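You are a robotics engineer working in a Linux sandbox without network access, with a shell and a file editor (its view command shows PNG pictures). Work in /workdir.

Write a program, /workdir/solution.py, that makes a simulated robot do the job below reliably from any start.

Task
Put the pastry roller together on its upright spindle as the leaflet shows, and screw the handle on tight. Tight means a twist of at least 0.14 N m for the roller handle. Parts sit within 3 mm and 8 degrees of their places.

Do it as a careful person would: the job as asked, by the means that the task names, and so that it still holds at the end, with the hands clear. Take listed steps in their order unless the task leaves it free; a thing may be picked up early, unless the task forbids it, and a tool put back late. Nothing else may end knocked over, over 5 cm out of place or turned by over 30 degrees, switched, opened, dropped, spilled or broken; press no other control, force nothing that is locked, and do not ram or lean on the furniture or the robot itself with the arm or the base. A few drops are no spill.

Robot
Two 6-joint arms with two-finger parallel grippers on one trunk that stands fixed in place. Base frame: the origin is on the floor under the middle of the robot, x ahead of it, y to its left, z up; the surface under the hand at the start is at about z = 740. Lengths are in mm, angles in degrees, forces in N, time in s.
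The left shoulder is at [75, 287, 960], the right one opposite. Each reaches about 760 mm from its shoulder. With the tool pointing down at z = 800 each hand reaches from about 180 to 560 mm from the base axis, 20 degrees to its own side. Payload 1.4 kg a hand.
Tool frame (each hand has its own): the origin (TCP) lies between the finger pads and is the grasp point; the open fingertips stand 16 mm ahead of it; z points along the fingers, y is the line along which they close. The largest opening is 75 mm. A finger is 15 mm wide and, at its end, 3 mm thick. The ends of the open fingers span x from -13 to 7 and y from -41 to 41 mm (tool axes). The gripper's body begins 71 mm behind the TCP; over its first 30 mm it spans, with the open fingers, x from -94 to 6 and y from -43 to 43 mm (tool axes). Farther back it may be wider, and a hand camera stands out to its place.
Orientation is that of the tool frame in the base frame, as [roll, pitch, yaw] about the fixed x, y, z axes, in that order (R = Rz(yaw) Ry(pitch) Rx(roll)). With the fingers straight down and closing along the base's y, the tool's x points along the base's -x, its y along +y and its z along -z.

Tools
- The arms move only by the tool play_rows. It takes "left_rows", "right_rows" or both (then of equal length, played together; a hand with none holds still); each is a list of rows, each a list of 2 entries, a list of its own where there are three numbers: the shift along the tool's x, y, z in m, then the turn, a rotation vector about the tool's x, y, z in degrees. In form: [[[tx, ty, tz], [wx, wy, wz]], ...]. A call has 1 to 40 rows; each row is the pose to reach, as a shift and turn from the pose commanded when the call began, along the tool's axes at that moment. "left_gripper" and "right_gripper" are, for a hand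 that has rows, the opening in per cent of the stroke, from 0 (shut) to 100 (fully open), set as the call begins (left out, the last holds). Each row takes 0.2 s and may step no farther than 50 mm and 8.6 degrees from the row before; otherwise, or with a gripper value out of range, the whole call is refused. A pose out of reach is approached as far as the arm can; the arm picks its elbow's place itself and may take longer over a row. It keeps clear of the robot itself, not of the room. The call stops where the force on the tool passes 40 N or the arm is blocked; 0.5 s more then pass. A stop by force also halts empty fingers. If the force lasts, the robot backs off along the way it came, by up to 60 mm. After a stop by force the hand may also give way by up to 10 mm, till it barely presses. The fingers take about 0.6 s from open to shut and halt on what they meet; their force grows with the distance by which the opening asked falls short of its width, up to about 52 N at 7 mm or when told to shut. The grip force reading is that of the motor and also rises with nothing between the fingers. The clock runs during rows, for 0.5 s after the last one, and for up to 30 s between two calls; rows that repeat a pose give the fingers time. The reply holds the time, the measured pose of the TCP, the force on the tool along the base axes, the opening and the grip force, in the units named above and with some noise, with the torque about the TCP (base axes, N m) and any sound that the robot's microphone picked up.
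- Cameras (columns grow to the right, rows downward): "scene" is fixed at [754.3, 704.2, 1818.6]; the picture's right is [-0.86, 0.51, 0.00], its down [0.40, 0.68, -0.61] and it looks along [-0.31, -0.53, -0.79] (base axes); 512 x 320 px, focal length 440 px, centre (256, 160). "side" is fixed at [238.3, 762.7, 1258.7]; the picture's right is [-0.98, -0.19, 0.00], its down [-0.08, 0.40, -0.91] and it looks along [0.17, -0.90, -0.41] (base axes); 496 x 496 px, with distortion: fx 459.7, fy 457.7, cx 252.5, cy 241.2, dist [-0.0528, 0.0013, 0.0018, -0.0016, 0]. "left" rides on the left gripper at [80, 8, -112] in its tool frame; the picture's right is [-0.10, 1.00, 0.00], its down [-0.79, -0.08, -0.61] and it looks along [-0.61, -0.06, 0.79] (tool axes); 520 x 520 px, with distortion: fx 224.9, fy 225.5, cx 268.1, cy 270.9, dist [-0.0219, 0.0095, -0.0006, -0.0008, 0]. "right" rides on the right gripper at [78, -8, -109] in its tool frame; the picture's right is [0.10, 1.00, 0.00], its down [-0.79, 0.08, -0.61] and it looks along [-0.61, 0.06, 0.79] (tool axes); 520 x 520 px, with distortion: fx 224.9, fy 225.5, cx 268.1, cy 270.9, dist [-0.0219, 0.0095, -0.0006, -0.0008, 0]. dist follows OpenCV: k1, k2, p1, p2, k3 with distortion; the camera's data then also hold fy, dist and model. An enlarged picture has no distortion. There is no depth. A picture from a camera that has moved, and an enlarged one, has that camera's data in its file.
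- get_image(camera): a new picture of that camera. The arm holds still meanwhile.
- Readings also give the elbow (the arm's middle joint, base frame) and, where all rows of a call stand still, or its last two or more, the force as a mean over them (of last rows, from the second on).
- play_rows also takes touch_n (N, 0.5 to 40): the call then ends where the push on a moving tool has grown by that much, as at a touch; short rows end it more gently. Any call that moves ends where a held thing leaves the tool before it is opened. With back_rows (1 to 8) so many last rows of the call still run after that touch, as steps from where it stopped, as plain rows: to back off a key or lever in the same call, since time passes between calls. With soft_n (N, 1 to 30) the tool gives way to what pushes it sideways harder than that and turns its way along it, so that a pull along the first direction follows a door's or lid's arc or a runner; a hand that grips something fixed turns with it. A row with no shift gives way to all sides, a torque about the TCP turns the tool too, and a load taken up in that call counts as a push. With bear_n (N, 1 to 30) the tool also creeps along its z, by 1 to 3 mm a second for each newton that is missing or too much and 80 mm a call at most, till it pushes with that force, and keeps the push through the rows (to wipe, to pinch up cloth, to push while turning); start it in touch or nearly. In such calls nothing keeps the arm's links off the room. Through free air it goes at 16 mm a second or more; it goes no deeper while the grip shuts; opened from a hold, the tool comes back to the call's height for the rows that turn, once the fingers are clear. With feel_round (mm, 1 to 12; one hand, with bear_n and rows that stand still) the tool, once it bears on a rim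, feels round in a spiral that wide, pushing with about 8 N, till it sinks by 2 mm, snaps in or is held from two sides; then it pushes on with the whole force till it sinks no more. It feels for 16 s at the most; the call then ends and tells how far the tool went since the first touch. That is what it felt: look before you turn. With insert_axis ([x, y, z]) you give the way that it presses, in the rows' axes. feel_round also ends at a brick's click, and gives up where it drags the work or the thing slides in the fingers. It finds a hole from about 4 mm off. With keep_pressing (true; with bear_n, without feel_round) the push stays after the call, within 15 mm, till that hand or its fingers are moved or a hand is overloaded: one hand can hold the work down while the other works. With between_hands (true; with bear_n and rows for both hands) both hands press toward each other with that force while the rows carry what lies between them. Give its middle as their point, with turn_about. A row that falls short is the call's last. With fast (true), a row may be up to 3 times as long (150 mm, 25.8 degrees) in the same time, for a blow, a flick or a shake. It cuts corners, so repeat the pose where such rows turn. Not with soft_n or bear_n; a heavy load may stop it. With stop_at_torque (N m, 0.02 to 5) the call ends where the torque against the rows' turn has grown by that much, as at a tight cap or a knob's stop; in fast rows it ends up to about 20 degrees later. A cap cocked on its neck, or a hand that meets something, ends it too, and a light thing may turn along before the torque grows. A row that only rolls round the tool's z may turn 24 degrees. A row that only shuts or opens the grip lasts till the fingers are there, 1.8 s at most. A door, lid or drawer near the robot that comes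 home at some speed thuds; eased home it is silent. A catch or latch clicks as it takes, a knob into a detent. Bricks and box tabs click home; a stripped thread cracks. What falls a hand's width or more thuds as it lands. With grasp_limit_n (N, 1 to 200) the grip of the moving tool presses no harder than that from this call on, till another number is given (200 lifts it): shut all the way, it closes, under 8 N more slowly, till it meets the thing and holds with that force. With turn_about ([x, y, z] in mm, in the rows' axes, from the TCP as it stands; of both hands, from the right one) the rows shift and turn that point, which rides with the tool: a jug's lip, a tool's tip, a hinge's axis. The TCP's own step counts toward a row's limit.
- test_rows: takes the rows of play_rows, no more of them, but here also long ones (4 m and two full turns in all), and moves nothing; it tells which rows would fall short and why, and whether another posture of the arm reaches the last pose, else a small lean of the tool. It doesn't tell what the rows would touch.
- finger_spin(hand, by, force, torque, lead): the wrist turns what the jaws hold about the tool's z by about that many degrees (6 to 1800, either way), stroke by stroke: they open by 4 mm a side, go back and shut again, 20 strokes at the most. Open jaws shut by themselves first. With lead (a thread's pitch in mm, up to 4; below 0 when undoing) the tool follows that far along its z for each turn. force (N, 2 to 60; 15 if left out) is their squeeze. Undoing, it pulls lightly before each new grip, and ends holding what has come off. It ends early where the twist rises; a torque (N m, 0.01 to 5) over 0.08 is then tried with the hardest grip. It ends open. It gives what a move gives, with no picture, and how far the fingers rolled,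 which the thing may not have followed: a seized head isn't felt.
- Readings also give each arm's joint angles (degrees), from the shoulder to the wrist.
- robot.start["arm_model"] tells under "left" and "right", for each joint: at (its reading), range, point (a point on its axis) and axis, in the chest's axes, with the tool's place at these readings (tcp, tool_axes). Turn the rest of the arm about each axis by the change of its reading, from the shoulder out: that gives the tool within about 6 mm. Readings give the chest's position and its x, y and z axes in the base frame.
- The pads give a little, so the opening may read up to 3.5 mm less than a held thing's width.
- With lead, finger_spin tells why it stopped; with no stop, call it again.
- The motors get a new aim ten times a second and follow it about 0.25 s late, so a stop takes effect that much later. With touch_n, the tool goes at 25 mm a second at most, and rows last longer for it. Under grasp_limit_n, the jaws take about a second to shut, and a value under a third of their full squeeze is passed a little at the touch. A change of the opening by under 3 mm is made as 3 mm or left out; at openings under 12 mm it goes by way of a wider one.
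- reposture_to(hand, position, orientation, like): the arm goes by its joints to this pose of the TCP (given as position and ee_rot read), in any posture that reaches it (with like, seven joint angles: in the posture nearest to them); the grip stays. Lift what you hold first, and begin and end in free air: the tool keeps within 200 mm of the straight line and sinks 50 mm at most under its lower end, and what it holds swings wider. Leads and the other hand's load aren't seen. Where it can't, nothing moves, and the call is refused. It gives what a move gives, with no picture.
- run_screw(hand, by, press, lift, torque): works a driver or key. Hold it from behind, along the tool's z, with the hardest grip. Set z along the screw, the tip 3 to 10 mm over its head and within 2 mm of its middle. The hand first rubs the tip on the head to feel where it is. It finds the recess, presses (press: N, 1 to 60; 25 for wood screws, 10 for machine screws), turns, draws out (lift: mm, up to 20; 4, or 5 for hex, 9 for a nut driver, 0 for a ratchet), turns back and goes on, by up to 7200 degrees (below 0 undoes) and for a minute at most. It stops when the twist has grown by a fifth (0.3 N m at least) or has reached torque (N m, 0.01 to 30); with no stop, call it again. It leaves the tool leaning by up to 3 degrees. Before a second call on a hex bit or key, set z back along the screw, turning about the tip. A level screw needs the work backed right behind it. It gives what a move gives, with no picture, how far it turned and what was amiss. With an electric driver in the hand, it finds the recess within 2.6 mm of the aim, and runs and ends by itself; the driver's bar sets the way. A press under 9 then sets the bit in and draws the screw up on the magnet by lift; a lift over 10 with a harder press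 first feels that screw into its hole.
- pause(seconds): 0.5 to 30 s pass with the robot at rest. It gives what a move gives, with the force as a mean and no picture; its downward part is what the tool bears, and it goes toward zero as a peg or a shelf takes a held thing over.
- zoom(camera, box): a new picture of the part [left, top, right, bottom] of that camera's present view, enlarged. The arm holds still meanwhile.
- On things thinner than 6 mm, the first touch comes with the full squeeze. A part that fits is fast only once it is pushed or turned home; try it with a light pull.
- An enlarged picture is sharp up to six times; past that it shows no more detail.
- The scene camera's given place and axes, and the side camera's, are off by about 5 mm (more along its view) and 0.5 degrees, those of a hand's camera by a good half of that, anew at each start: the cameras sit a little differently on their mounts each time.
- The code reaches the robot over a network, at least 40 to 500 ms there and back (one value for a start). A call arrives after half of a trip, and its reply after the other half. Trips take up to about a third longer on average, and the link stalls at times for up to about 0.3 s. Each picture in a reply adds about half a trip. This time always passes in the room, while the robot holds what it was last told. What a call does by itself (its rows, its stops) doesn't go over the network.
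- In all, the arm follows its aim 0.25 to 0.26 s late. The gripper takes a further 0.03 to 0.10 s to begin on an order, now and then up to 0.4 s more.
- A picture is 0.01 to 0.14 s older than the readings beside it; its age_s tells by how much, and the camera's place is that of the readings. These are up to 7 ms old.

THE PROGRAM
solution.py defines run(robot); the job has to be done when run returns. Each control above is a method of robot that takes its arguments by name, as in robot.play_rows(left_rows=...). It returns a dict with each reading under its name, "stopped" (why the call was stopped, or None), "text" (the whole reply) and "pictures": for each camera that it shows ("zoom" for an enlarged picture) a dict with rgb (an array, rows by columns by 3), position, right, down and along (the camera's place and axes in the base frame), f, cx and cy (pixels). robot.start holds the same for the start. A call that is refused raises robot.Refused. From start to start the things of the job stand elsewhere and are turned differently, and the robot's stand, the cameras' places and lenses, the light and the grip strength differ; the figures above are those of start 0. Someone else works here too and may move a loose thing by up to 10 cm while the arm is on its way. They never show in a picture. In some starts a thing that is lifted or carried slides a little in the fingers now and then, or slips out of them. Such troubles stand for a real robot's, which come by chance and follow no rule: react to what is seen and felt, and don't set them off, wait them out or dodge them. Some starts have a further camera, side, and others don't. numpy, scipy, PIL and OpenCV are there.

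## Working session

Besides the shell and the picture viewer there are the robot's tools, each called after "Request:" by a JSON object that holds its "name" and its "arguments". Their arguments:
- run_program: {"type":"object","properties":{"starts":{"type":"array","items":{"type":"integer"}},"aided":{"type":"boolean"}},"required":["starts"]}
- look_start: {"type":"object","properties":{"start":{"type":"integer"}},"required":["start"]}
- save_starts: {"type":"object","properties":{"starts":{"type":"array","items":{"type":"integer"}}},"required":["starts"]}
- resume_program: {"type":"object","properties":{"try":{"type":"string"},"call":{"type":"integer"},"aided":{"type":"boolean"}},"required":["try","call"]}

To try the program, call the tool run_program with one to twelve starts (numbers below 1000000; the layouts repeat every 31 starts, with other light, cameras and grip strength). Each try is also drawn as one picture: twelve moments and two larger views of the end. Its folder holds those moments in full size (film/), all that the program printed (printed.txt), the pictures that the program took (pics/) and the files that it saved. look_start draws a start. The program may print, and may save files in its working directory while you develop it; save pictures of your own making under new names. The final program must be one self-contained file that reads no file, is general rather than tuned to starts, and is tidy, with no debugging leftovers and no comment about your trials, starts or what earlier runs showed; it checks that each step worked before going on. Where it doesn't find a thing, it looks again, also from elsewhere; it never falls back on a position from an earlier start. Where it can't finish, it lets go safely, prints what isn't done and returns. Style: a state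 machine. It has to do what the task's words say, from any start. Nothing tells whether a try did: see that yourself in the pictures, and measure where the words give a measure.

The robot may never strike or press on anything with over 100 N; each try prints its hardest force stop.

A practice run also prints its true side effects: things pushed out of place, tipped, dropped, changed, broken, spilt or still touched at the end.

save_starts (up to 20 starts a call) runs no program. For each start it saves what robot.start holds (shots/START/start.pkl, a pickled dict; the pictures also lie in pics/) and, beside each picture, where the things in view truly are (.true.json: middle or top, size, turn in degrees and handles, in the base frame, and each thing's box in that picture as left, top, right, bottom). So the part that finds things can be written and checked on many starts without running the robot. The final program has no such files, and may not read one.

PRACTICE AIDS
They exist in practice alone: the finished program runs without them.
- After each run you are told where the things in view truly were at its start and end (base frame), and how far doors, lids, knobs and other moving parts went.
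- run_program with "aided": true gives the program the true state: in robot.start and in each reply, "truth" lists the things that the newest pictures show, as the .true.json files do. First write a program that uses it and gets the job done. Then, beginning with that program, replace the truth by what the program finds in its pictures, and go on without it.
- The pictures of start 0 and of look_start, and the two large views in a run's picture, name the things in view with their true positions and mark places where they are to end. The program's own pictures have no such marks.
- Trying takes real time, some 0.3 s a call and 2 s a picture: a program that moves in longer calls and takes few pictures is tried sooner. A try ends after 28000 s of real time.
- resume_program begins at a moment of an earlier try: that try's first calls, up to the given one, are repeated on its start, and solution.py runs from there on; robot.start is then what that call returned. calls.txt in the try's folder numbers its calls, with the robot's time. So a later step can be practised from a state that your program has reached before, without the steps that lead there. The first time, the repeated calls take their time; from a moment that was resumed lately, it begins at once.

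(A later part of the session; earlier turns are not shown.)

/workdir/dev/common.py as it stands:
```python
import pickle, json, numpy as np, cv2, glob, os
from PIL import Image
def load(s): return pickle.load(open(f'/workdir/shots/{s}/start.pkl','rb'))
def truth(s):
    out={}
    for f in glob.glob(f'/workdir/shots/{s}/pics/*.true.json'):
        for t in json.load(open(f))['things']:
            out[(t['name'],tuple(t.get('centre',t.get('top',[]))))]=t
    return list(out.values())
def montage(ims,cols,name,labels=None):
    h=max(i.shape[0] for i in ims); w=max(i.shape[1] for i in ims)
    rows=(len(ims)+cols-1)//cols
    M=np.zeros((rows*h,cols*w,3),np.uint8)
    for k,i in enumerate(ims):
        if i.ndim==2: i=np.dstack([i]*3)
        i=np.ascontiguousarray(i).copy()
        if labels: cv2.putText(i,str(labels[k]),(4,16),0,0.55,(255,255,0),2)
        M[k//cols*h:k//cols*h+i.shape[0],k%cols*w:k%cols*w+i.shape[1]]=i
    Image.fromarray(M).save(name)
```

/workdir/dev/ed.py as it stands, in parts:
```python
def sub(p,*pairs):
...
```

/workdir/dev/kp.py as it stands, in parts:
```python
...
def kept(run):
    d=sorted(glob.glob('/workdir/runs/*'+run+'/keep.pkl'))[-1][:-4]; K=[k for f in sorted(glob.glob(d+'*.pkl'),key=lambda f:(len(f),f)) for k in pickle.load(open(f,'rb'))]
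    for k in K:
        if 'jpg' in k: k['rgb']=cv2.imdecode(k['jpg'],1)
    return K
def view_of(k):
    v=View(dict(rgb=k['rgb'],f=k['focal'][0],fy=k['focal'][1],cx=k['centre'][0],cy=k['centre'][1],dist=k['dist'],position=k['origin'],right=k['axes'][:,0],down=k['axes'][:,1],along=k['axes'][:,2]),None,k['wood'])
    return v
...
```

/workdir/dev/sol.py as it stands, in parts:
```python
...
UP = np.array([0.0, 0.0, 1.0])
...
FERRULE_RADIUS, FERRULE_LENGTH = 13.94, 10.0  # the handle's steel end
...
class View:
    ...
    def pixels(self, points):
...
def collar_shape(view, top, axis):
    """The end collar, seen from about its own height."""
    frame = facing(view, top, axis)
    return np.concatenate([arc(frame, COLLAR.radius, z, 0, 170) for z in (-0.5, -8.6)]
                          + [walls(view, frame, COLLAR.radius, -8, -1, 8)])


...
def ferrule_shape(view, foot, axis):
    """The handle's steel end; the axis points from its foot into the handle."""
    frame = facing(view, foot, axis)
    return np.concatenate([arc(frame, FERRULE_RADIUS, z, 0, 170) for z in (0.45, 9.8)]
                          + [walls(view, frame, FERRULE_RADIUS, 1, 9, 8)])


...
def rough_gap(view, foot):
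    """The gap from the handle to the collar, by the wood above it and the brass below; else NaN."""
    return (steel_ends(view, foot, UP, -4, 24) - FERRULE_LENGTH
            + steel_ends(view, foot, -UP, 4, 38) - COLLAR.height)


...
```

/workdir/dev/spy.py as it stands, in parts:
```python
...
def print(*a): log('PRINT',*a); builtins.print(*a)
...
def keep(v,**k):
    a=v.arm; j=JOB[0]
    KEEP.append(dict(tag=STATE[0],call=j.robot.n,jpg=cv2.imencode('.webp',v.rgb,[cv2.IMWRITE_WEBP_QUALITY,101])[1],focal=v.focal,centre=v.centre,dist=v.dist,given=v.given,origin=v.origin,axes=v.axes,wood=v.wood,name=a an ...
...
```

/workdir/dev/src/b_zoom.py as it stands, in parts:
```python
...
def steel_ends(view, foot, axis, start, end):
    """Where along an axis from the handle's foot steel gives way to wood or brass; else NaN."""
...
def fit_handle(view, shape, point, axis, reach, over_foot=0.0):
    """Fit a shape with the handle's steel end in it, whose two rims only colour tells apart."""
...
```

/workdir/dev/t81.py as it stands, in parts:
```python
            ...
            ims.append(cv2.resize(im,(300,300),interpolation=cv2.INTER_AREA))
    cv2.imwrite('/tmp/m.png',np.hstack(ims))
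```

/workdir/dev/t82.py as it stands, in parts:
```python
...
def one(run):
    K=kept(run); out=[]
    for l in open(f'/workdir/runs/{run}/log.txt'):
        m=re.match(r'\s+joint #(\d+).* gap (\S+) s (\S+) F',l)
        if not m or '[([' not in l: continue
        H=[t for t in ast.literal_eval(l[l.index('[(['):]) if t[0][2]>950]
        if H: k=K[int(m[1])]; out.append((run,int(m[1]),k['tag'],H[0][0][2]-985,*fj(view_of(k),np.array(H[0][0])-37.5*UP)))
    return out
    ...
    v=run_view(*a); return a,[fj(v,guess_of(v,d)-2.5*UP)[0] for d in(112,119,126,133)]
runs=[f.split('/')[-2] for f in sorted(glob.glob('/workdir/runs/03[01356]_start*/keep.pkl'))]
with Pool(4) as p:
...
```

```bash
cd /workdir/dev; cat src/b_zoom.py
```

```text
# ---------------------------------------------------------------- close looks
# A shape is an array of short pieces of edge, each five points in space.

CLEAR, FAINT = 0.56, 0.45  # the strength of a fit that needs no second try, and the least one
ALONG_PIECE = np.linspace(-0.4, 0.4, 5)
# From coarse to fine: the blur, the span searched sideways, and the share of the other reaches.
FIT_STAGES = (0.45, None, 1.0), (0.25, 0.6, 0.7), (0.14, 0.25, 0.25), (0.12, 0.08, 0.08)


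def arc(frame, radius, z, middle=0.0, span=360.0):
    """An arc round a frame's z axis; its angle counts from the frame's x axis."""
    count = int(np.clip(np.radians(span) * radius / 3.5, 3, 14))
    steps = (np.arange(count)[:, None] + 0.5 + ALONG_PIECE) / count - 0.5
    angle = np.radians(middle + span * steps)
    local = np.dstack([radius * np.cos(angle), radius * np.sin(angle), np.full(angle.shape, z)])
    return frame[0] + local @ frame[1].T


def stroke(frame, a, b, count):
    steps = (np.arange(count)[:, None] + 0.5 + ALONG_PIECE) / count
    return frame[0] + (np.array(a) + steps[..., None] * np.subtract(b, a)) @ frame[1].T


def walls(view, frame, radius, low, high, count):
    """The two lines along which a cylinder's wall turns out of sight."""
    x = radius ** 2 / max((view.origin - frame[0]) @ frame[1][:, 0], radius + 0.1)
    y = np.sqrt(radius ** 2 - x ** 2)
    return np.concatenate([stroke(frame, (x, way * y, low), (x, way * y, high), count)
                           for way in (1, -1)])


def facing(view, point, axis):
    """A frame at a point with z along an axis and x toward the camera."""
    y = unit(np.cross(axis, view.origin - point))
    return point, np.array([np.cross(y, axis), y, axis]).T


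def ring_shape(view, point, axis, kind):
    """The chamfered edges of a ring's bore and of its plain, round body."""
    frame, top, radius = facing(view, point, axis), kind.height / 2, kind.hub
    parts = [arc(frame, 6.0, top), arc(frame, 5.3, top - 0.7, 180, 150),
             arc(frame, radius - 0.5, top), arc(frame, radius, top - 0.5, 0, 180)]
    if kind is SPIKED:
        parts.append(arc(frame, radius, 0.4 - top, 0, 80))
    elif kind is not CRIMPER:
        parts += [arc(frame, radius, 0.3 - top, 0, 160),
                  walls(view, frame, radius, 1 - top, top - 1, int(kind.height / 3))]
    return np.concatenate(parts)


def collar_shape(view, top, axis):
    """The end collar, seen from about its own height."""
    frame = facing(view, top, axis)
    return np.concatenate([arc(frame, COLLAR.radius, z, 0, 170) for z in (-0.5, -8.6)]
                          + [walls(view, frame, COLLAR.radius, -8, -1, 8)])


def tip_shape(view, point, axis, stack):
    """The spindle's threaded tip, with the bare shaft or the top of the stack below it."""
    frame, top = facing(view, point, axis), top_of(stack) - TIP
    if COLLAR in stack:
        return np.concatenate([arc(frame, 3.0, 0, 0, 160), walls(view, frame, 3.7, -7.5, -2.5, 3),
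                               collar_shape(view, point + top * axis, axis)])
    low = max(top + 2, -36)
    return np.concatenate([arc(frame, 3.05, 0), walls(view, frame, 3.95, -7, -2, 2),
                           arc(frame, 3.95, -8.1, 0, 120), arc(frame, SHAFT_RADIUS, -9.3, 0, 170),
                           walls(view, frame, SHAFT_RADIUS, low, -10, int(-low / 6))])


def ferrule_shape(view, foot, axis):
    """The handle's steel end; the axis points from its foot into the handle."""
    frame = facing(view, foot, axis)
    return np.concatenate([arc(frame, FERRULE_RADIUS, z, 0, 170) for z in (0.45, 9.8)]
                          + [walls(view, frame, FERRULE_RADIUS, 1, 9, 8)])


def edges_in_sight(view, point, axis, face):
    """For a handle with one face toward face, the way to each long edge that shows and its end."""
    axes = facing(view, point, -axis)[1]
    ways = [level_direction(heading(face @ axes) + corner) for corner in range(30, 360, 60)]
    return [(axes @ way, 66 if way[0] > 0.47 else 36) for way in ways if way[0] > -0.34]


def handle_shape(view, point, axis, edges):
    """A handle's steel end and its long edges; the axis points away from the steel end."""
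    frame = facing(view, point - HANDLE.height / 2 * axis, axis)
    parts = [ferrule_shape(view, frame[0], axis)]
    for way, end in edges:
        x, y = HANDLE.radius * unit((way @ frame[1])[:2])
        parts.append(stroke(frame, (x, y, 13), (x, y, end), 8))
    return np.concatenate(parts)


def finger_shape(pose, gap):
    outline = [(-14, 0, 6.5), (-5, 0, 16), (7, 0, 16), (7, 1.5, 16), (7, 4.2, 6)]
    corners = [(np.array(outline) + [0, gap / 2, 0]) * [1, way, 1] for way in (1, -1)]
    return np.concatenate([stroke(pose, a, b, count) for side in corners
                           for a, b, count in zip(side, side[1:], (2, 4, 2, 4))])


def edge_strength(view, blur, pixels, normals):
    """How clearly, from 0 to 1, the picture has an edge along each piece."""
    image = cv2.GaussianBlur(np.sqrt(view.rgb.astype(np.float32)), (0, 0), blur)
    at = pixels.reshape(len(pixels), -1, 2).astype(np.float32)
    slope = sum(cv2.remap(cv2.Sobel(image, -1, 1 - k, k), at, None, cv2.INTER_LINEAR)
                .reshape(*pixels.shape[:3], 3) * normals[..., k, None] for k in (0, 1))
    step = np.linalg.norm(slope.mean(axis=2), axis=-1) * blur / 3.2
    return step / (step + 0.7)


def lattice(spans, halves):
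    """All combinations of evenly spaced numbers, so many each side of zero up to a span."""
    steps = [span * np.arange(-half, half + 1) / max(half, 1) for span, half in zip(spans, halves)]
    return np.stack(np.meshgrid(*steps), axis=-1).reshape(-1, len(steps))


def fit_shape(view, shape, reach, distance):
    """The numbers x for which shape(x) lies best on the picture's edges, and how well it does.

    x holds a shift across, up and along the line of sight, then two turns, then any length
    of the shape's own; reach holds how far each may go.
    """
    reach, x = np.array(reach, float), np.zeros(len(reach))
    scale = view.focal[0] / distance
    for blur, side, share in FIT_STAGES:
        pixels = view.pixels(shape(x))
        slopes = np.array([view.pixels(shape(x + one)) - pixels for one in np.eye(len(x))])
        normals = unit(np.gradient(pixels, axis=1))[..., ::-1] * [1, -1]
        blur = max(blur * scale, 0.8)
        if side is None:  # search the whole reach, without the turns
            speeds = np.linalg.norm(slopes, axis=-1).mean(axis=(1, 2))
            halves = np.round(reach * speeds / scale / 0.7)
            halves[3:5] = 0
            tries = lattice(0.9 * reach, halves)
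            strength = np.concatenate([
                edge_strength(view, blur, pixels + np.tensordot(some, slopes, 1), normals)
                for some in np.array_split(tries, len(tries) // 4000 + 1)]).mean(axis=1)
        else:  # refine, with each piece moving only across itself
            spans = np.r_[side, side, share * reach[2:5], np.full(len(x[5:]), side)]
            tries = lattice(spans, [2, 2, 3, 2, 2, 2][:len(x)])
            moves = np.round(tries @ (slopes * normals).sum(axis=-1).mean(axis=-1) * 4).astype(int)
            most = abs(moves).max()
            profiles = edge_strength(view, blur, pixels + np.multiply.outer(
                np.arange(-most, most + 1) / 4, normals), normals)
            strength = np.take_along_axis(profiles, moves + most, axis=0).mean(axis=1)
        best = np.argmax(strength - 0.002 * (((x + tries) / reach) ** 2).sum(axis=1))
        x = x + tries[best]
    return x, strength[best]


def fit_upright(view, shape, point, axis, reach):
    """Fit shape(view, point, axis, ...) near a guess: the point, axis, ... and the strength."""
    sight = unit(point - view.origin)
    across = unit(np.cross(sight, axis))
    ways = np.array([across, np.cross(across, sight), sight])
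    turns = np.array([across, np.cross(across, axis)])

    def moved(x):
        return point + x[:3] @ ways, turn(x[3:5] @ turns) @ axis, *x[5:]

    x, strength = fit_shape(view, lambda x: shape(view, *moved(x)), reach,
                            np.linalg.norm(point - view.origin))
    return *moved(x), strength


def steel_ends(view, foot, axis, start, end):
    """Where along an axis from the handle's foot steel gives way to wood or brass; else NaN."""
    frame, heights = facing(view, foot, axis), np.arange(start - 5, end + 6)
    blueness = [np.median(view.look_up(view.tint[..., 1], arc(frame, FERRULE_RADIUS, z, 0, 90)))
                for z in heights]
    steps = np.convolve(np.minimum(blueness, 0.5), np.sign(np.arange(-5, 6)) / 5, "valid")
    return start + np.argmax(steps) if steps.max() > 0.45 else np.nan


def fit_handle(view, shape, point, axis, reach, over_foot=0.0):
    """Fit a shape with the handle's steel end in it, whose two rims only colour tells apart."""
    for _ in range(2):
        fit = fit_upright(view, shape, point, axis, reach)
        point, axis = fit[:2]
        offset = steel_ends(view, point - over_foot * axis, axis, -4, 24) - FERRULE_LENGTH
        if np.isnan(offset):
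            break
        if abs(offset) < 5:
            return fit
        point, reach = point + offset * axis, (3, 3, *reach[2:])
    return *fit[:-1], 0.0


def fit_part(view, kind, point, axis, reach, face=UP, depth=10):
    reach = reach, reach, depth, 5, 3
    if kind is not HANDLE:
        return fit_upright(view, partial(ring_shape, kind=kind), point, axis, reach)
    shape = partial(handle_shape, edges=edges_in_sight(view, point, axis, face))
    point, axis, strength = fit_handle(view, shape, point, -axis, reach, HANDLE.height / 2)
    return point, -axis, strength


def best_fit(view, kind, point, axis, reach, pivot, face=UP):
    """Fit a part and, if that is weak, try again farther round and turned about a pivot."""
    best = fit_part(view, kind, point, axis, reach, face)
    for angle in (0, 8, -8, 16, -16, 26, -26):
        swivel = turn(angle * pivot)
        edge_on = kind is not HANDLE and angle_between(swivel @ axis, view.origin - point) > 83
        if best[2] < CLEAR and not edge_on:
            other = fit_part(view, kind, point, swivel @ axis, max(reach, 11), swivel @ face, 22)
            if other[2] > best[2] + 0.04:
                best = other
    return best


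def fit_tip(view, point, reach, stack):
    reach = reach, reach, reach + 2, 0.3, 3
    return fit_upright(view, partial(tip_shape, stack=stack), point, UP, reach)


def weigh_depth(view, seen, expected, trust):
    """The point on the line of sight whose distance lies between that seen and that expected."""
    ratio = flat_distance(expected, view.origin) / flat_distance(seen, view.origin)
    share = trust + (1 - trust) * ratio
    return view.origin + share * (seen - view.origin)


def rough_gap(view, foot):
    """The gap from the handle to the collar, by the wood above it and the brass below; else NaN."""
    return (steel_ends(view, foot, UP, -4, 24) - FERRULE_LENGTH
            + steel_ends(view, foot, -UP, 4, 38) - COLLAR.height)


def fit_joint(view, foot):
    """The handle's foot and the gap from it down to the collar.

    Edges tell these finely if the handle stands on the spindle; if it hangs free, only colour does.
    """
    def shape(view, foot, axis, wider):
        top = foot - (6.6 + wider) * axis
        return np.concatenate([ferrule_shape(view, foot, axis), collar_shape(view, top, axis)])

    seen, _, wider, strength = fit_handle(view, shape, foot, UP, (10, 10, 12, 2, 3, 5.4))
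    if strength > FAINT and abs(rough_gap(view, seen) - 6.6 - wider) < 4.5:
        return seen, 6.6 + wider
    gap = rough_gap(view, foot)
    if gap > 12:
        return foot, gap
    raise Setback("the handle does not show on the spindle")


def ring_shows(view, kind, point):
    """Whether an upright ring's top or wall shows its colour; a pale ring's top must show none."""
    frame, z = facing(view, point, UP), kind.height / 2
    top = np.concatenate([arc(frame, radius, z, 0, 220) for radius in (7.5, 8.5, 9.5)])
    wall = np.concatenate([arc(frame, kind.hub, z - down, 0, 120) for down in (1.5, 3, 4.5)])
    if kind.colour == "pale":
        return all(view.share(colour, top) < 0.4 for colour in ("brass", "blue", "red"))
    return max(view.share(kind.colour, top), view.share(kind.colour, wall)) > 0.4


def fit_fingers(view, pose, gap):
    """How far the fingertips show from where they should, and the fit's strength."""
    sight = unit(pose[0] + pose[1] @ FINGERTIP - view.origin)
    ways = np.array([pose[1][:, 1], np.cross(pose[1][:, 1], sight), sight])
    x, strength = fit_shape(view, lambda x: finger_shape((pose[0] + x @ ways, pose[1]), gap),
                            (8, 8, 16), 146.0)
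    return x @ ways, strength
```

```bash
cd /workdir/dev; sed -n 1,300p src/g_job.py
```

```text
# ---------------------------------------------------------------- the state machine

# Where the left hand looks from (the right one mirrors it): place, heading and lean.
OUTLOOKS = (((300, 160, 1025), -10, 5), ((450, 230, 1025), -45, 16), ((470, 70, 1025), -10, 24),
            ((350, 90, 1025), -85, 18), ((340, 190, 1025), -122, 14), ((260, 230, 900), -25, 8))
STEPS_ALLOWED, SETBACKS_ALLOWED, STROKES_ALLOWED = 600, 24, 32
AIMS = (0, 1, -1, 0, 2, -2, 1, -1, 3, -3)  # steps in depth, of which a picture tells least
ENTERED, SEATED = 8.5, 3.6                 # gaps from collar to handle: on the thread, and home
TIGHT = 0.14 * 1.4                         # N m, with a margin for the readings


@dataclass
class Visit:
    """What is known of one part's stay at the spindle."""
    arm: Arm
    hold: Hold
    yaw: float                                  # the hand's heading there
    tip: np.ndarray                             # where this arm sees the spindle's tip
    misses: int = 0                             # how often the part has missed the tip
    returns: int = 0                            # how often the hand has come back to look for it
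    tugs: list = field(default_factory=list)    # lifts left to see whether the handle has caught
    stroke: float = 0.0                         # how far to each side the hand swings the handle
    tops: dict = field(default_factory=dict)    # the collar's top, seen from angles of that swing
    twists: list = field(default_factory=list)  # the torque read along each stroke
    squeeze: float = 10.0                       # the grip for turning it


class Job:
    """Each state is a method that does one step, checks it and returns the next state."""

    def __init__(self, robot):
        self.robot, self.bench = robot, Bench()
        left, right = Arm(robot, "left"), Arm(robot, "right")
        self.arms = [left, right]
        left.partner, right.partner = right, left
        self.arm, self.grasp, self.hold = left, None, None
        self.visit = None            # the last visit to the spindle, till its part is seen in place
        self.failed, self.setbacks = [], 0

    def run(self):
        state = self.calibrate
        for _ in range(STEPS_ALLOWED):
            try:
                state = state()
            except Exception as setback:  # whatever went wrong, the hand must get clear
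                print(f"Setback: {setback}.")
                self.setbacks += 1
                state = self.recover
            if state is None:
                return
            if self.setbacks > SETBACKS_ALLOWED:
                break
        self.give_up()

    # ------------------------------------------------------------ shared moves

    @property
    def missing(self):
        return LEAFLET[len(self.bench.stack):]

    @property
    def wanted(self):
        return self.missing[0] if self.missing else HANDLE

    def room_gauge(self):
        """A function that tells how much room the working arm has in a posture."""
        arm, partner = self.arm, self.arm.partner
        return partial(clearance, self.bench, arm, gap=arm.gap,
                       other=arm_balls(partner, partner.q, partner.gap),
                       load=self.hold.balls if self.hold else NO_BALLS)

    def way_to(self, goal):
        """A path for the working arm through free air to a posture."""
        arm, room_at = self.arm, self.room_gauge()
        if room_at(arm.q) > 25 and inverse(arm.side, arm.read)[1] > 30:
            arm.check_aim()
            if not arm.aim_known:
                arm.reset_aim(arm.q)
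        return route(arm, goal, room_at)

    def travel(self, pose):
        self.arm.move(self.way_to(self.arm.path([pose])[0]))

    def park(self):
        self.arm.trim = np.zeros(3)
        self.arm.move(self.way_to(PARKED))

    def use(self, arm):
        if arm is not self.arm:
            self.park()
            self.arm = arm

    def settle(self, pose):
        """Come down on a pose from above, so that the joints' slack always lies the same way."""
        arm, high, room_at = self.arm, (pose[0] + 22 * UP, pose[1]), self.room_gauge()
        above = arm.path([high])[0]
        aside = max(above + np.outer([1, -1, 0], [1.3, 0, 0, 0, 2, -2]),
                    key=lambda q: min(room_at(q), 6))
        arm.move(self.way_to(aside) + joint_path([aside, above], 0.6) + arm.line(pose, 4.5, high))

    def check_grip(self):
        kind, gap = self.hold.kind, self.arm.gap
        if not 1.24 * kind.radius < gap < 2 * kind.radius + 2:
            raise Setback(f"the fingers stand {gap} mm apart and hold no {kind.name}")

    def let_go(self):
        self.arm.grip(2 * self.hold.kind.radius + 24)
        self.hold = None

    def lift(self):
        self.arm.shift_by((HOVER + 5) * way_up(self.arm.pose[0]), 6.0, free=True)
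        self.arm.trim = np.zeros(3)

    def draw_back(self):
        if not self.missing:
            self.arm.move(self.swing(0, 7.5))
        backward = unit(np.cross(UP, self.arm.pose[1][:, 1]))
        self.arm.shift_by(STAND_OFF * backward + 8 * UP, 8.0, free=True)

    # ------------------------------------------------------------ looking round

    def outlooks(self, arm):
        """Poses to look at the table from; after each setback they lie somewhat elsewhere."""
        way = level_direction(137.0 * self.setbacks) * min(self.setbacks, 1)
        poses = [((point + 25 * way) * [1, arm.side, 1],
                  hand_axes((yaw + 18 * way[1]) * arm.side, lean))
                 for point, yaw, lean in OUTLOOKS]
        return [q for q in map(arm.joints_for, poses)
                if q is not None and off_robot(arm, q, 75, arm_balls(arm, q, 75)) > 20]

    def overviews(self):
        return [View(self.robot.get_image(camera=name)["pictures"][name])
                for name in ("scene", "side") if name in self.robot.start["pictures"]]

    def calibrate(self):
        """Look at the table from several places, to learn the arms' errors and find the parts."""
        for arm in self.arms:
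            arm.reset_aim(PARKED)
            arm.grip(75)
        views = self.overviews()
        for arm in self.arms:
            arm.mount, fits = np.zeros(3), []
            for q in self.outlooks(arm):
                arm.move(joint_path([arm.q, q]))
                views.append(arm.look())
                if max(fits, default=(0,))[0] < 0.75:
                    tips = arm.pose[0] + (FINGERTIP + [[0, 38, 0], [0, -38, 0]]) @ arm.pose[1].T
                    shift, strength = fit_fingers(arm.zoom(tips, 16), arm.pose, arm.gap)
                    fits.append((strength, *(-shift @ arm.pose[1])))
            arm.mount = np.array(max(fits)[1:])
            arm.wood = np.median([view.wood for view in views if view.arm is arm], axis=0)
            arm.move(joint_path([arm.q, PARKED]))
        calibrate(self.arms, views)
        self.bench.plate, self.bench.things = take_stock(views)
        if self.bench.plate is None:
            raise Setback("the spindle's plate was not found")
        self.bench.chart(views)
        return self.choose

    def survey(self):
        """Look over the table again, with both hands, for what still lies there."""
        views = []
        for arm in self.arm, self.arm.partner:
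            self.use(arm)
            for q in self.outlooks(arm):
                arm.move(self.way_to(q))
                views.append(arm.look())
        self.bench.things = take_stock(views + self.overviews(), self.bench.plate)[1]
        self.bench.chart(views)
        found = sum(thing.kind is self.wanted for thing in self.bench.things)
        if self.visit and self.visit.returns < 2 and found < self.missing.count(self.wanted):
            return self.revisit
        return self.choose

    # ------------------------------------------------------------ fetching a part

    def choose(self):
        """Pick a part of the wanted kind, or a neighbour in its way, and a way to take it."""
        bench, kind, self.grasp = self.bench, self.wanted, None
        things = [thing for thing in bench.things if thing.kind is kind]
        things.sort(key=lambda thing: sum(flat_distance(thing.point, grasp.thing.point) < 15
                                          for grasp in self.failed))
        things = things[:self.missing.count(kind)]
        if not things:
            raise Setback(f"no {kind.name} was found")
        self.grasp = plan_grasp(bench, self.arms, things, self.failed)
        if self.grasp is None:
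            neighbours = in_the_way(bench, self.arms, things, self.failed)
            self.grasp = plan_grasp(bench, self.arms, neighbours, self.failed)
            if self.grasp is None:
                raise Setback(f"no way was found to take the {kind.name}")
            self.grasp.yaw = None
        self.use(self.grasp.arm)
        return self.approach

    def approach(self):
        """Go over the thing and see just where it and its neighbours lie."""
        arm, grasp, thing = self.arm, self.grasp, self.grasp.thing
        arm.grip(grasp.gap, grasp_limit_n=200)
        self.travel(grasp.pose(HOVER))
        view = arm.look()
        seen = self.bench.recognise(view, thing.point).get(thing, thing)
        ray = unit(seen.point - view.origin)
        nearest = view.origin + ray * ((thing.point - view.origin) @ ray)
        stayed = np.linalg.norm(nearest - thing.point) < 16
        if stayed:
            thing.axis = seen.axis
            arm.reconcile(thing, nearest)
            self.measure(thing, 11)
            view.ride(arm.q)
        for known, seen in self.bench.recognise(view, thing.point).items():
            if known is not thing or not stayed:
                known.point, known.axis = seen.point, seen.axis
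        if thing.kind is HANDLE:
            grasp.square_up()
        if stayed and room_for(self.bench, grasp, 3.5) > -1:
            return self.take
        self.failed.append(grasp)
        if len(self.failed) % 4 == 0:
            raise Setback(f"the {thing.kind.name} can't be taken as planned")
        return self.choose

    def measure(self, thing, reach):
        """Fit a thing on the table in a close look, which also tells the table's height."""
        size = 36 if thing.kind is HANDLE else min(thing.kind.radius, 19)
        view = self.arm.zoom([thing.point], size + reach + 3)
        point, axis, strength = best_fit(view, thing.kind, thing.point, thing.axis, reach, UP)
        if strength < FAINT - 0.1 * (thing.kind is HANDLE):  # a handle's colours vouch for its fit
            raise Setback(f"the {thing.kind.name} does not show where it was seen")
        self.arm.reconcile(thing, point)
        if thing.kind is HANDLE:
            thing.axis = unit(axis * [1, 1, 0])

    def take(self):
        """Go down round the thing till the fingertips touch the table, shut them and lift it."""
        arm, grasp, thing = self.arm, self.grasp, self.grasp.thing
        bias = np.zeros(3)
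        for leeway in 0.0, 0.7, 1.4, 2.1:
            above = grasp.pose(30.0)[0] - bias, grasp.axes
            self.settle(above)
            arm.nudge(above, FINGERTIP, 1.2)
            arm.sink_to(grasp.pose(-2.0)[0][2], way_up(thing.point))
            bias += np.clip(arm.pose[0] - grasp.pose()[0], -6, 6) * [0.7, 0.7, 0]
            self.measure(thing, 6)
            miss = arm.pose[0] - grasp.pose()[0]
            ahead = miss @ unit(np.cross(grasp.axes[:, 1], UP))
            beyond = abs(ahead) - 5 if thing.kind is HANDLE else abs(ahead + 0.7) - 2.8
            if max(beyond, miss[2] - 4) < leeway:
                break
        else:
            raise Setback(f"the fingers did not come down round the {thing.kind.name}")
        self.hold = Hold.of(thing, arm.pose)
        arm.grip(0)
        self.bench.things.remove(thing)
        self.check_grip()
        self.lift()
        self.check_grip()
        if grasp.yaw is None:
            return self.lay_aside
        self.visit = Visit(arm, self.hold, grasp.yaw, self.expected_tip)
        return self.align

    def lay_aside(self):
        """Lay the held thing where it can be taken in a way that suits the spindle."""
        arm, hold = self.arm, self.hold
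        self.grasp = spot = plan_spot(self.bench, arm, hold, self.failed)
        point, axes = spot.thing.point - spot.axes @ hold.point, spot.axes
        self.travel((point + HOVER * UP, axes))
        self.check_grip()
        arm.follow(arm.line((point + 12 * UP, axes), 6.0))
        arm.follow(arm.line((point - 3 * UP, axes), 2.0))
        thing, height = hold.thing(arm.pose), spot.thing.point[2]
        axis = unit(thing.axis * [1, 1, 0]) if thing.kind is HANDLE else UP
        self.bench.things.insert(0, Thing(thing.kind, np.r_[thing.point[:2], height], axis))
        self.let_go()
        self.visit = None
        self.lift()
        return self.choose

    # ------------------------------------------------------------ putting a part on the spindle

    @property
    def expected_tip(self):
        return self.bench.on_spindle(TIP) if self.arm.tip is None else self.arm.tip

    def sight(self):
        """Fit the held part and the spindle's tip in one close look."""
        arm, hold, visit = self.arm, self.hold, self.visit
        part, axes, handle = hold.thing(arm.pose), arm.pose[1], hold.kind is HANDLE
        top, low, reach = (25, 14, 12) if handle else (4, 24, 8)
        if arm.tip is None:
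            reach = 16
        view = arm.zoom([part.point + top * UP, visit.tip - low * UP], 12 + reach)
        point, axis, strength = best_fit(view, hold.kind, part.point, part.axis, 5, axes[:, 1],
                                         axes @ hold.lay)
        if strength < FAINT:
            raise Setback(f"the {hold.kind.name} does not show in the fingers")
        slid = np.linalg.norm(weigh_depth(view, point, part.point, 0) - part.point)
        if not handle and slid < 2.5:
            point = weigh_depth(view, point, part.point, 0.25)
```

```bash
cd /workdir/dev; sed -n 300,580p src/g_job.py
```

```text
            point = weigh_depth(view, point, part.point, 0.25)
        hold.point, hold.axis = (point - arm.pose[0]) @ axes, axis @ axes
        tip, _, strength = fit_tip(view, self.expected_tip, reach, self.bench.stack)
        if strength < FAINT:
            arm.tip = None
            raise Setback("the spindle's tip does not show")
        if arm.tip is None:  # the first look was a wide one
            arm.tip = visit.tip = tip
            self.sight()
        else:
            visit.tip = weigh_depth(view, tip, arm.tip, 1.0 if handle else 0.6)

    def sight_closely(self):
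        """Fit the handle's steel end and the tip right under it, in a still closer look."""
        arm, hold, visit = self.arm, self.hold, self.visit
        foot, axes = hold.foot(arm.pose), arm.pose[1]
        view = arm.zoom([foot + 10 * UP, visit.tip - 19 * UP], 8)
        seen, _, strength = fit_upright(view, ferrule_shape, foot, axes @ hold.up, (3, 3, 6, 1, 2))
        tip, _, tip_strength = fit_tip(view, visit.tip, 3.5, self.bench.stack)
        if min(strength, tip_strength) > FAINT:
            hold.point, visit.tip = hold.point + (seen - foot) @ axes, tip

    @property
    def aim(self):
        """Where to set the part's foot: on the tip, or after a miss just before or behind it."""
        step = 1.3 if self.hold.kind is HANDLE else 2.5
        return self.visit.tip + step * AIMS[self.visit.misses] * level_direction(self.visit.yaw)

    def centre(self, point):
        """Nudge the held part plumb over a point, and say how far off it stays."""
        arm, hold = self.arm, self.hold
        foot = hold.foot(arm.pose)
        return arm.nudge(hold.standing(np.r_[point[:2], foot[2]], self.visit.yaw),
                         (foot - arm.pose[0]) @ arm.pose[1], 0.5 if hold.kind is HANDLE else 1.0)

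    @property
    def height(self):
        """How high the held part's foot stands over the spindle's tip."""
        return (self.hold.foot(self.arm.pose) - self.visit.tip)[2]

    def lower_to(self, height, step):
        self.arm.shift_by((height - self.height) * UP, step)
        self.check_grip()

    def align(self):
        """Bring the held part upright over the spindle's tip, so high that it does not hide it."""
        arm, hold = self.arm, self.hold
        height, bias = 10 + 0.6 * hold.kind.radius, np.zeros(3)
        for _ in range(7):
            goal = self.aim + height * UP
            self.settle(hold.standing(goal - bias, self.visit.yaw))
            self.check_grip()
            bias += 0.6 * np.clip(hold.foot(arm.pose) - goal, -8, 8)
            if self.height < height - 5:
                continue
            self.sight()
            if (flat_distance(hold.foot(arm.pose), self.aim) < 6 and self.height > height - 8
                    and angle_between(arm.pose[1] @ hold.up, UP) < 3 and self.centre(self.aim) < 2):
                return self.enter
        raise Setback(f"the {hold.kind.name} did not come over the spindle's tip")

    def enter(self):
        """Bring the part close to the tip, and lower a ring over it."""
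        if self.height > 7:
            self.lower_to(5.0, 3.0)
        if self.hold.kind is HANDLE:
            return self.set_on
        self.centre(self.aim)
        self.lower_to(-7.0, 1.5)
        return self.thread if self.height < -4 else self.retry

    def retry(self):
        """Lift a part that has missed the tip, for another try."""
        self.lower_to(12.0, 3.0)
        self.visit.misses += 1
        if self.visit.misses == len(AIMS):
            raise Setback(f"the {self.hold.kind.name} does not go over the spindle's tip")
        return self.align

    def thread(self):
        """Bring the ring down the shaft as far as the hand can go, and let it slide home."""
        arm, hold = self.arm, self.hold
        low = self.visit.tip[2] - min(TIP - self.bench.top - 4, 76)
        goal = hold.standing(np.r_[hold.foot(arm.pose)[:2], low], self.visit.yaw)
        arm.follow(arm.line(goal, 3.0))
        self.let_go()
        self.draw_back()
        return self.inspect

    def inspect(self):
        """See that the ring rests on the stack."""
        arm, kind = self.arm, self.wanted
        seat = self.visit.tip + (self.bench.top + kind.height / 2 - TIP) * UP
        view = arm.zoom([seat], 34)
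        point = fit_part(view, kind, seat, UP, 8)[0]
        if not ring_shows(view, kind, point) or abs(point[2] - seat[2]) > 6:
            raise Setback(f"the {kind.name} does not show on the stack")
        self.bench.stack.append(kind)
        arm.tip, self.visit = self.visit.tip, None
        return self.choose

    # ------------------------------------------------------------ screwing the handle on

    def see_joint(self):
        """The collar's top, and the gap that is left between it and the handle."""
        foot = self.hold.foot(self.arm.pose) if self.hold else self.visit.tip - 5 * UP
        foot, gap = fit_joint(self.arm.zoom([foot - 24 * UP, foot + 10 * UP], 25), foot)
        return foot - gap * UP, gap

    def swing(self, end, step, height=4.0):
        """The hand's path round the spindle, to an angle from the visit's heading."""
        arm, visit = self.arm, self.visit
        start = wrap(heading(np.cross(arm.pose[1][:, 1], UP)) - visit.yaw)
        angles = np.linspace(start, end, int(abs(end - start) / step) + 2)[1:]
        known, tops = zip(*sorted(visit.tops.items()))
        feet = np.array([np.interp(angles, known, way) for way in np.array(tops).T]).T + height * UP
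        return arm.path(map(visit.hold.standing, feet, visit.yaw + angles))

    def set_on(self):
        """Lower the handle, which has little play, over the tip after another look.

        It may then catch at any moment and would lift the spindle out of its socket, so it
        counts as on until it is seen to come free.
        """
        visit = self.visit
        self.sight_closely()
        self.centre(self.aim)
        visit.stroke = half_stroke(self.bench, self.arm, self.hold) or 35
        visit.tops, visit.tugs = {0: visit.tip + (SHOULDER - TIP) * UP}, [9, 12, 15]
        self.bench.stack.append(HANDLE)
        self.lower_to(-7.0, 1.5)
        return self.engage if self.see_joint()[1] < ENTERED else self.tug

    def engage(self):
        """Turn the handle back and then on, so that it catches on the thread."""
        for end in self.visit.stroke, -self.visit.stroke:
            self.arm.follow(self.swing(end, 5.0, 1.0))
            self.check_grip()
        return self.tug

    def tug(self):
        """Pull lightly on the handle, and see whether it stays on the thread or comes free."""
        arm, visit = self.arm, self.visit
        low, caught = arm.pose[0][2], True
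        high = low + visit.tugs.pop(0)
        for _ in range(3):
            if arm.pose[0][2] < high - 5:
                arm.shift_by((high - arm.pose[0][2]) * UP, 2.0)
        try:
            caught = self.see_joint()[1] < ENTERED
        finally:
            if caught:
                arm.shift_by((low - arm.pose[0][2]) * UP, 2.0)
        visit.tugs.clear()
        if not caught:
            self.bench.stack.pop()
            return self.retry
        self.let_go()
        return self.regrip

    def regrip(self):
        """Swing back round the handle with open fingers and take it again, lightly."""
        arm, visit, hold = self.arm, self.visit, self.visit.hold
        hold.point, hold.axis = np.array([hold.point[0], 0, 2.5]), unit(hold.axis * [1, 0, 1])
        for end in -visit.stroke, visit.stroke:
            if end not in visit.tops:
                arm.move(self.swing(end, 7.5))
                visit.tops[end] = self.see_joint()[0]
        arm.move(self.swing(visit.stroke, 7.5))
        self.hold = hold
        arm.grip(0, grasp_limit_n=visit.squeeze)
        self.check_grip()
        return self.screw

    def screw(self):
        """One stroke, with the grip as a clutch: a tight handle presses the fingers apart."""
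        arm, visit, gaps, twists = self.arm, self.visit, [], []
        path = self.swing(-visit.stroke, 5.0)
        for piece in path[:-9], path[-9:-6], path[-6:-3], path[-3:]:
            arm.follow(piece)
            gaps.append(arm.gap)
            twists.append(arm.twist)
        self.let_go()
        visit.twists.append(twists)
        if np.ptp(gaps) > 1.4:
            idle = np.percentile(visit.twists, 30, axis=0)
            if max(twists - idle) > TIGHT and self.see_joint()[1] < SEATED:
                return self.finish
            visit.squeeze = min(visit.squeeze + 2, 20)
        if len(visit.twists) % STROKES_ALLOWED == 0:
            raise Setback("the handle does not come tight")
        return self.regrip

    def finish(self):
        self.draw_back()
        self.park()
        print("The roller is assembled and its handle is tight.")

    # ------------------------------------------------------------ setbacks

    def back_off(self):
        """Open empty fingers, and bring the hand off the spindle or up from the table."""
        arm = self.arm
        if self.hold and (arm.gap < 4 or not self.missing):
            self.let_go()
        point, plate = arm.pose[0], self.bench.plate
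        if plate and flat_distance(point, plate.point) < 35 and point[2] > SEAT:
            if self.hold:
                arm.shift_by(max(TIP + 30 - self.hold.foot(arm.pose)[2], 0) * UP, 3.0)
            else:
                self.draw_back()
        elif point[2] < TABLE + 70:
            arm.shift_by((TABLE + 75 - point[2]) * way_up(point), 4.0)

    def recover(self):
        """Get clear; then put down what is still in the fingers, or look for what is not."""
        if self.grasp:
            self.failed.append(self.grasp)
            self.grasp = None
        if self.hold and not self.missing and self.visit.tugs and self.arm.gap > 4:
            return self.tug
        self.back_off()
        self.arm.trim = np.zeros(3)
        if self.bench.plate is None:
            return self.calibrate
        if self.hold:
            return self.lay_aside
        return self.survey if self.missing else self.revisit

    def revisit(self):
        """Go back to the spindle, to see whether the part that was brought there is on it."""
        visit, handle = self.visit, self.wanted is HANDLE
        self.use(visit.arm)
        arm, visit.returns = self.arm, visit.returns + 1
        yaw = visit.yaw + 10 * (-1) ** visit.returns * (not handle)
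        below = 0 if handle else min(TIP - self.bench.top, 60)
        pose = visit.hold.standing(visit.tip - below * UP, yaw)
        arm.grip(75)
        self.travel((pose[0] - STAND_OFF * level_direction(yaw), pose[1]))
        if not handle:
            return self.inspect
        self.bench.stack = list(LEAFLET[:-1])
        top, gap = self.see_joint()
        if gap > ENTERED:
            raise Setback("the handle is not on its thread")
        self.bench.stack.append(HANDLE)
        visit.stroke, visit.tops = visit.stroke or 35, {0: top}
        arm.move(arm.line(visit.hold.standing(top + 4 * UP, yaw), 6.0))
        return self.regrip

    def set_down(self):
        """Lower the held thing where the hand is, till it touches, and let go of it."""
        self.arm.shift_by((TABLE + 10 - self.arm.pose[0][2]) * UP, 4.0, touch_n=12)
        self.let_go()
        self.back_off()

    def give_up(self):
        """Put down what is held, draw the hand clear and tell what is left undone."""
        steps = self.back_off, self.lay_aside, self.set_down, self.park
        for step in steps if self.bench.plate else ():
            try:
                if self.hold or step in (self.back_off, self.park):
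                    step()
            except Exception as setback:
                print(f"While drawing clear: {setback}.")
        undone = [f"the {kind.name} is not on" for kind in self.missing]
        undone.append("the handle is not tight")
        print(f"Not done: {'; '.join(undone)}.")


def run(robot):
    Job(robot).run()
```

```bash
cd /workdir/dev; python3 - <<'E'
from ed import sub
sub('src/b_zoom.py',
("""    seen, _, wider, strength = fit_handle(view, shape, foot, UP, (10, 10, 12, 2, 3, 5.4))
""","""    foot = foot + np.nan_to_num(steel_ends(view, foot, UP, -4, 24) - FERRULE_LENGTH) * UP
    seen, _, wider, strength = fit_handle(view, shape, foot, UP, (10, 10, 12, 2, 3, 5.4))
"""),
("    if gap > 12:\n","    if gap > 14:\n"))
E
./build.sh; python3 lint.py; time python3 t82.py; cat spy.py | head -80
```

```text
2032 lines; [(100, 0), (104, 0), (108, 0), (110, 0)]
('037_start3107', 498) [7.3, 7.6, 7.6, 7.4]
('037_start3107', 506) [15.0, 17.0, 20.0, 21.0]
('037_start3107', 512) [nan, nan, nan, nan]
('037_start3107', 520) [nan, nan, nan, nan]
('037_start3107', 603) [nan, nan, 8.9, 7.9]
('037_start3107', 614) [8.4, 8.4, 8.4, 9.3]
('037_start3107', 908) [2.0, 2.0, 1.9, 2.9]
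('034_start2465', 604) [7.4, 8.6, 15.0, 17.0]
('034_start2382', 521) [9.5, 9.9, 9.8, 9.9]
('034_start2382', 548) [8.5, 9.0, 8.7, 8.8]
('034_start2382', 564) [8.2, 8.6, 9.4, 9.6]
168 rough-fit [-1.2 -1.  -0.1  0.9  1.6] rough at guess, entered [ 4.  6. 15.]
030_start17 86 engage 10.0 7.0 7.0 6.0
031_start357 106 enter 12.0 10.2 11.0 9.0
031_start357 116 enter 11.0 9.2 10.0 9.0
031_start357 122 enter 12.0 9.0 9.0 9.0
031_start357 123 engage 3.0 nan nan 3.0
035_start1440 3 tug 17.0 15.0 15.0 15.0


# ======== development harness (not part of the solution) ========
import pickle, time, traceback, builtins
np.set_printoptions(precision=1,suppress=True,linewidth=220)
LOG=open('log.txt','w'); KEEP=[]; JOB=[None]
def log(*a): builtins.print(*a,file=LOG,flush=True)
def print(*a): log('PRINT',*a); builtins.print(*a)
class Spy:
    def __init__(s,r): s.r=r; s.start=r.start; s.truth=[]; s.Refused=r.Refused; s.n=0; s.t=0
    def __getattr__(s,n):
        def f(**k):
            s.n+=1; o=getattr(s.r,n)(**k); s.t=o.get('time_s',s.t)
            if n in('get_image','zoom'): s.truth=o.get('truth',[])
            if o.get('stopped'): log('    STOP',s.n,o['stopped'][:250])
            if n=='test_rows' and 'short' in o['text']: log('    TEST',s.n,o['text'][:150])
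            for l in o.get('text','').split('\n'):
                if ': ' not in l[:45] or any(w in l for w in('sound','heard','reach')):
                    if n=='play_rows' and l and not l.startswith('stopped') and ('allow a turn' not in l or 'out of reach' in l): log('    TEXT',s.n,l[:200])
            return o
        return f
def tr(name,near):
    c=[np.array(t['centre'],float) for t in JOB[0].robot.truth if t['name']==name]
    return min(c,key=lambda p:np.linalg.norm(p-near)) if c else np.full(3,np.nan)
class Bug(BaseException): pass
SETBACKS_ALLOWED=10
STATE=['']
def keep(v,**k):
    a=v.arm; j=JOB[0]
    KEEP.append(dict(tag=STATE[0],call=j.robot.n,jpg=cv2.imencode('.webp',v.rgb,[cv2.IMWRITE_WEBP_QUALITY,101])[1],focal=v.focal,centre=v.centre,dist=v.dist,given=v.given,origin=v.origin,axes=v.axes,wood=v.wood,name=a and a.name,pose=a and a.pose,read=a and a.read,gap=a and a.gap,truth=j.robot.truth,kind=j.wanted.name,**k))
_init=View.__init__
def _vinit(s,*a,**k): _init(s,*a,**k); keep(s)
View.__init__=_vinit
def _wrapfit(name):
    f=globals()[name]
    def g(view,*a,**k):
        r=f(view,*a,**k); KEEP[-1].setdefault('fits',[]).append((name,[x.name if isinstance(x,Kind) else [y.name for y in x] if isinstance(x,list) else x for x in a if not callable(x)],r))
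        if name!='fit_fingers':
            guess=a[1] if isinstance(a[0],Kind) else a[0]
            F=facing(view,r[0],UP)[1]*[-1,-1,1]; log(f'    {name} #{len(KEEP)-1} moved',(r[0]-guess)@F,'axis',r[1]@F*57.3,'s',round(float(r[2]),2))
        else: log('    fingers',r)
        return r
    globals()[name]=g
for _n in [n for n in('fit_part','fit_tip','fit_fingers') if n in globals()]: _wrapfit(_n)
def _wrapstate(name):
    f=getattr(Job,name)
    def g(s,*a,**k):
        STATE[0]=name; log(f'{name} call {s.robot.n} t {s.robot.t:.0f}',*((s.wanted.name,) if name=='choose' else ()))
        pickle.dump((s.robot.n,name,{k:v for k,v in snapshot(s).items()}),SNAP); SNAP.flush()
        try: r=f(s,*a,**k)
        except (Setback,s.robot.Refused): raise
        except Exception: log(traceback.format_exc()); raise Bug()
        a_=s.arm
        if name=='approach': log('   trim',a_.trim,'next',r.__name__)
        if name=='calibrate': log('  ',[(x.offsets,x.shift,x.mount) for x in s.arms],s.bench.plate.point,sorted(t.kind.name[:2] for t in s.bench.things)); cv2.imwrite('clutter.png',np.clip(np.minimum(s.bench.clutter*6+60,s.bench.backdrop*6),0,255).astype('u1')[::-1,::-1])
        if name=='choose' and s.grasp: g_=s.grasp; log('  ',g_.arm.name,g_.thing.point,'yaw',round(heading(np.cross(g_.axes[:,1],UP))),'lean',round(np.degrees(np.arctan2(-g_.axes[2,0],-g_.axes[2,2]))),'roll',round(g_.axes[2,1]*57),'gap',g_.gap,'syaw',g_.yaw and round(g_.yaw))
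        if name=='take': log('   hold',s.hold.point,'gap',a_.gap,'lean',round(lean_of(s.hold.lay),1))
        return r
    g.__name__=name; setattr(Job,name,g)
SNAP=open('snap.pkl','wb'); import zlib
def snapshot(j):
    ids={}
    def pack(o):
        if isinstance(o,Kind): return ('K',o.name)
        if isinstance(o,View): return ('V',{k:pack(v) for k,v in o.__dict__.items() if k not in('rgb','tint')})
        if isinstance(o,(Arm,Thing,Grasp,Hold,Bench,Visit)):
            if id(o) in ids: return ('R',ids[id(o)])
            ids[id(o)]=len(ids); return ('O',ids[id(o)],type(o).__name__,{k:pack(v) for k,v in o.__dict__.items() if k not in('robot','reply','grid','bare')})
        if isinstance(o,(list,tuple)) and not (o and isinstance(o[0],np.ndarray)): return ('L',[pack(x) for x in o])
        if isinstance(o,np.ndarray) and o.size>9999: return ('Z',o.shape,zlib.compress(np.diff(np.clip(o,-120,120).round().astype('i1').ravel(),prepend=np.int8(0)).tobytes()))
        return ('P',o)
    return {k:pack(v) for k,v in j.__dict__.items() if k!='robot' and not callable(v)}
def restore(j,snap):
    objs={}; kinds={k.name:k for k in(CRIMPER,SPIKED,LONG,SHORT,COLLAR,HANDLE,PLATE)}
    def un(p):
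        if p[0]=='K': return kinds[p[1]]
        if p[0]=='R': return objs[p[1]]
        if p[0]=='Z': return np.cumsum(np.frombuffer(zlib.decompress(p[2]),'i1'),dtype='i1').reshape(p[1]).astype(float)
        if p[0]=='L': return [un(x) for x in p[1]]
        if p[0]=='P': return p[1].astype(float) if isinstance(p[1],np.ndarray) and p[1].dtype=='f2' else p[1]
real	4m28.684s
user	8m22.148s
sys	0m21.431s
```

```bash
cd /workdir/dev; cat kp.py; cat > t84.py <<'E'
from t81 import *
import re,ast
from multiprocessing import Pool
def one(run):
    K=kept(run); out=[]
    for l in open(f'/workdir/runs/{run}/log.txt'):
        m=re.match(r'\s+joint #(\d+).* gap (\S+) s (\S+) F',l)
        if not m or '[([' not in l: continue
        H=[t for t in ast.literal_eval(l[l.index('[(['):]) if t[0][2]>950]
        if H:
            k=K[int(m[1])]; v=view_of(k); g=np.array(H[0][0])-37.5*UP
            g2=g+np.nan_to_num(steel_ends(v,g,UP,-4,24)-FERRULE_LENGTH)*UP
            out.append((run,int(m[1]),k['tag'],H[0][0][2]-985,float(rough_gap(v,g2)),g2,l.strip()[:90]))
    return out
runs=[f.split('/')[-2] for f in sorted(glob.glob('/workdir/runs/03[01356]_start*/keep.pkl'))]
with Pool(4) as p: R=sum(p.map(one,runs,1),[])
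ims=[]
for r in R:
    if not abs(r[4]-r[3])<=3:
        print(r[:5],r[6])
        v=view_of(kept(r[0])[r[1]]); im=v.rgb[...,::-1].copy()
        for p in v.pixels(np.concatenate([ferrule_shape(v,r[5],UP),collar_shape(v,r[5]-r[3]*UP,UP)])).reshape(-1,2): cv2.circle(im,tuple(p.round().astype(int)),2,(0,255,0),-1)
        ims.append(cv2.resize(im,(240,240),interpolation=cv2.INTER_AREA))
ims=ims[:10]
while len(ims)%5: ims.append(ims[0]*0)
cv2.imwrite('/tmp/m.png',np.vstack([np.hstack(ims[i:i+5]) for i in range(0,len(ims),5)]))
E
time python3 t84.py
```

```text
from common import *
import sol
from sol import *
np.set_printoptions(precision=1,suppress=True,linewidth=200)
def kept(run):
    d=sorted(glob.glob('/workdir/runs/*'+run+'/keep.pkl'))[-1][:-4]; K=[k for f in sorted(glob.glob(d+'*.pkl'),key=lambda f:(len(f),f)) for k in pickle.load(open(f,'rb'))]
    for k in K:
        if 'jpg' in k: k['rgb']=cv2.imdecode(k['jpg'],1)
    return K
def view_of(k):
    v=View(dict(rgb=k['rgb'],f=k['focal'][0],fy=k['focal'][1],cx=k['centre'][0],cy=k['centre'][1],dist=k['dist'],position=k['origin'],right=k['axes'][:,0],down=k['axes'][:,1],along=k['axes'][:,2]),None,k['wood'])
    return v
if __name__=='__main__':
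    import sys
    K=kept(sys.argv[1]); tags=sys.argv[2].split(','); cols=int(sys.argv[3]); sz=int(sys.argv[4])
    S=[(i,k) for i,k in enumerate(K) if k['tag'] in tags]
    if len(sys.argv)>5: S=eval('S['+sys.argv[5]+']')
    montage([cv2.resize(k['rgb'],(sz,sz),interpolation=cv2.INTER_AREA) for i,k in S],cols,'m1.png',[f"{i} {k['tag']}" for i,k in S])
('030_start17', 86, 'engage', 10.0, 6.0) joint #86 [-8.8  3.1 -0.2] gap 6.9 s 0.71 F [2.6, 2.0, -7.1] [([377.0, -42.0, 995.0], 106.
('031_start366', 75, 'engage', 7.0, nan) joint #75 [ 1.7 11.1  0.2] gap 7.2 s 0.72 F [2.5, -4.1, -7.9] [([387.0, -35.0, 992.0], -6.
('031_start366', 76, 'regrip', 7.0, 17.0) joint #76 [-1.1 -1.4  0.8] gap 6.9 s 0.71 F [-4.8, 0.4, 2.5] [([386.0, -44.0, 992.0], -6.0
('035_start1440', 2, 'set_on', 10.0, 6.0) joint #2 [-0.3  0.2 -0.5] gap 10.5 s 0.54 F [0.2, 1.4, 3.1] [([525.0, -122.0, 995.0], -158
real	0m12.719s
user	0m20.958s
sys	0m1.781s
```

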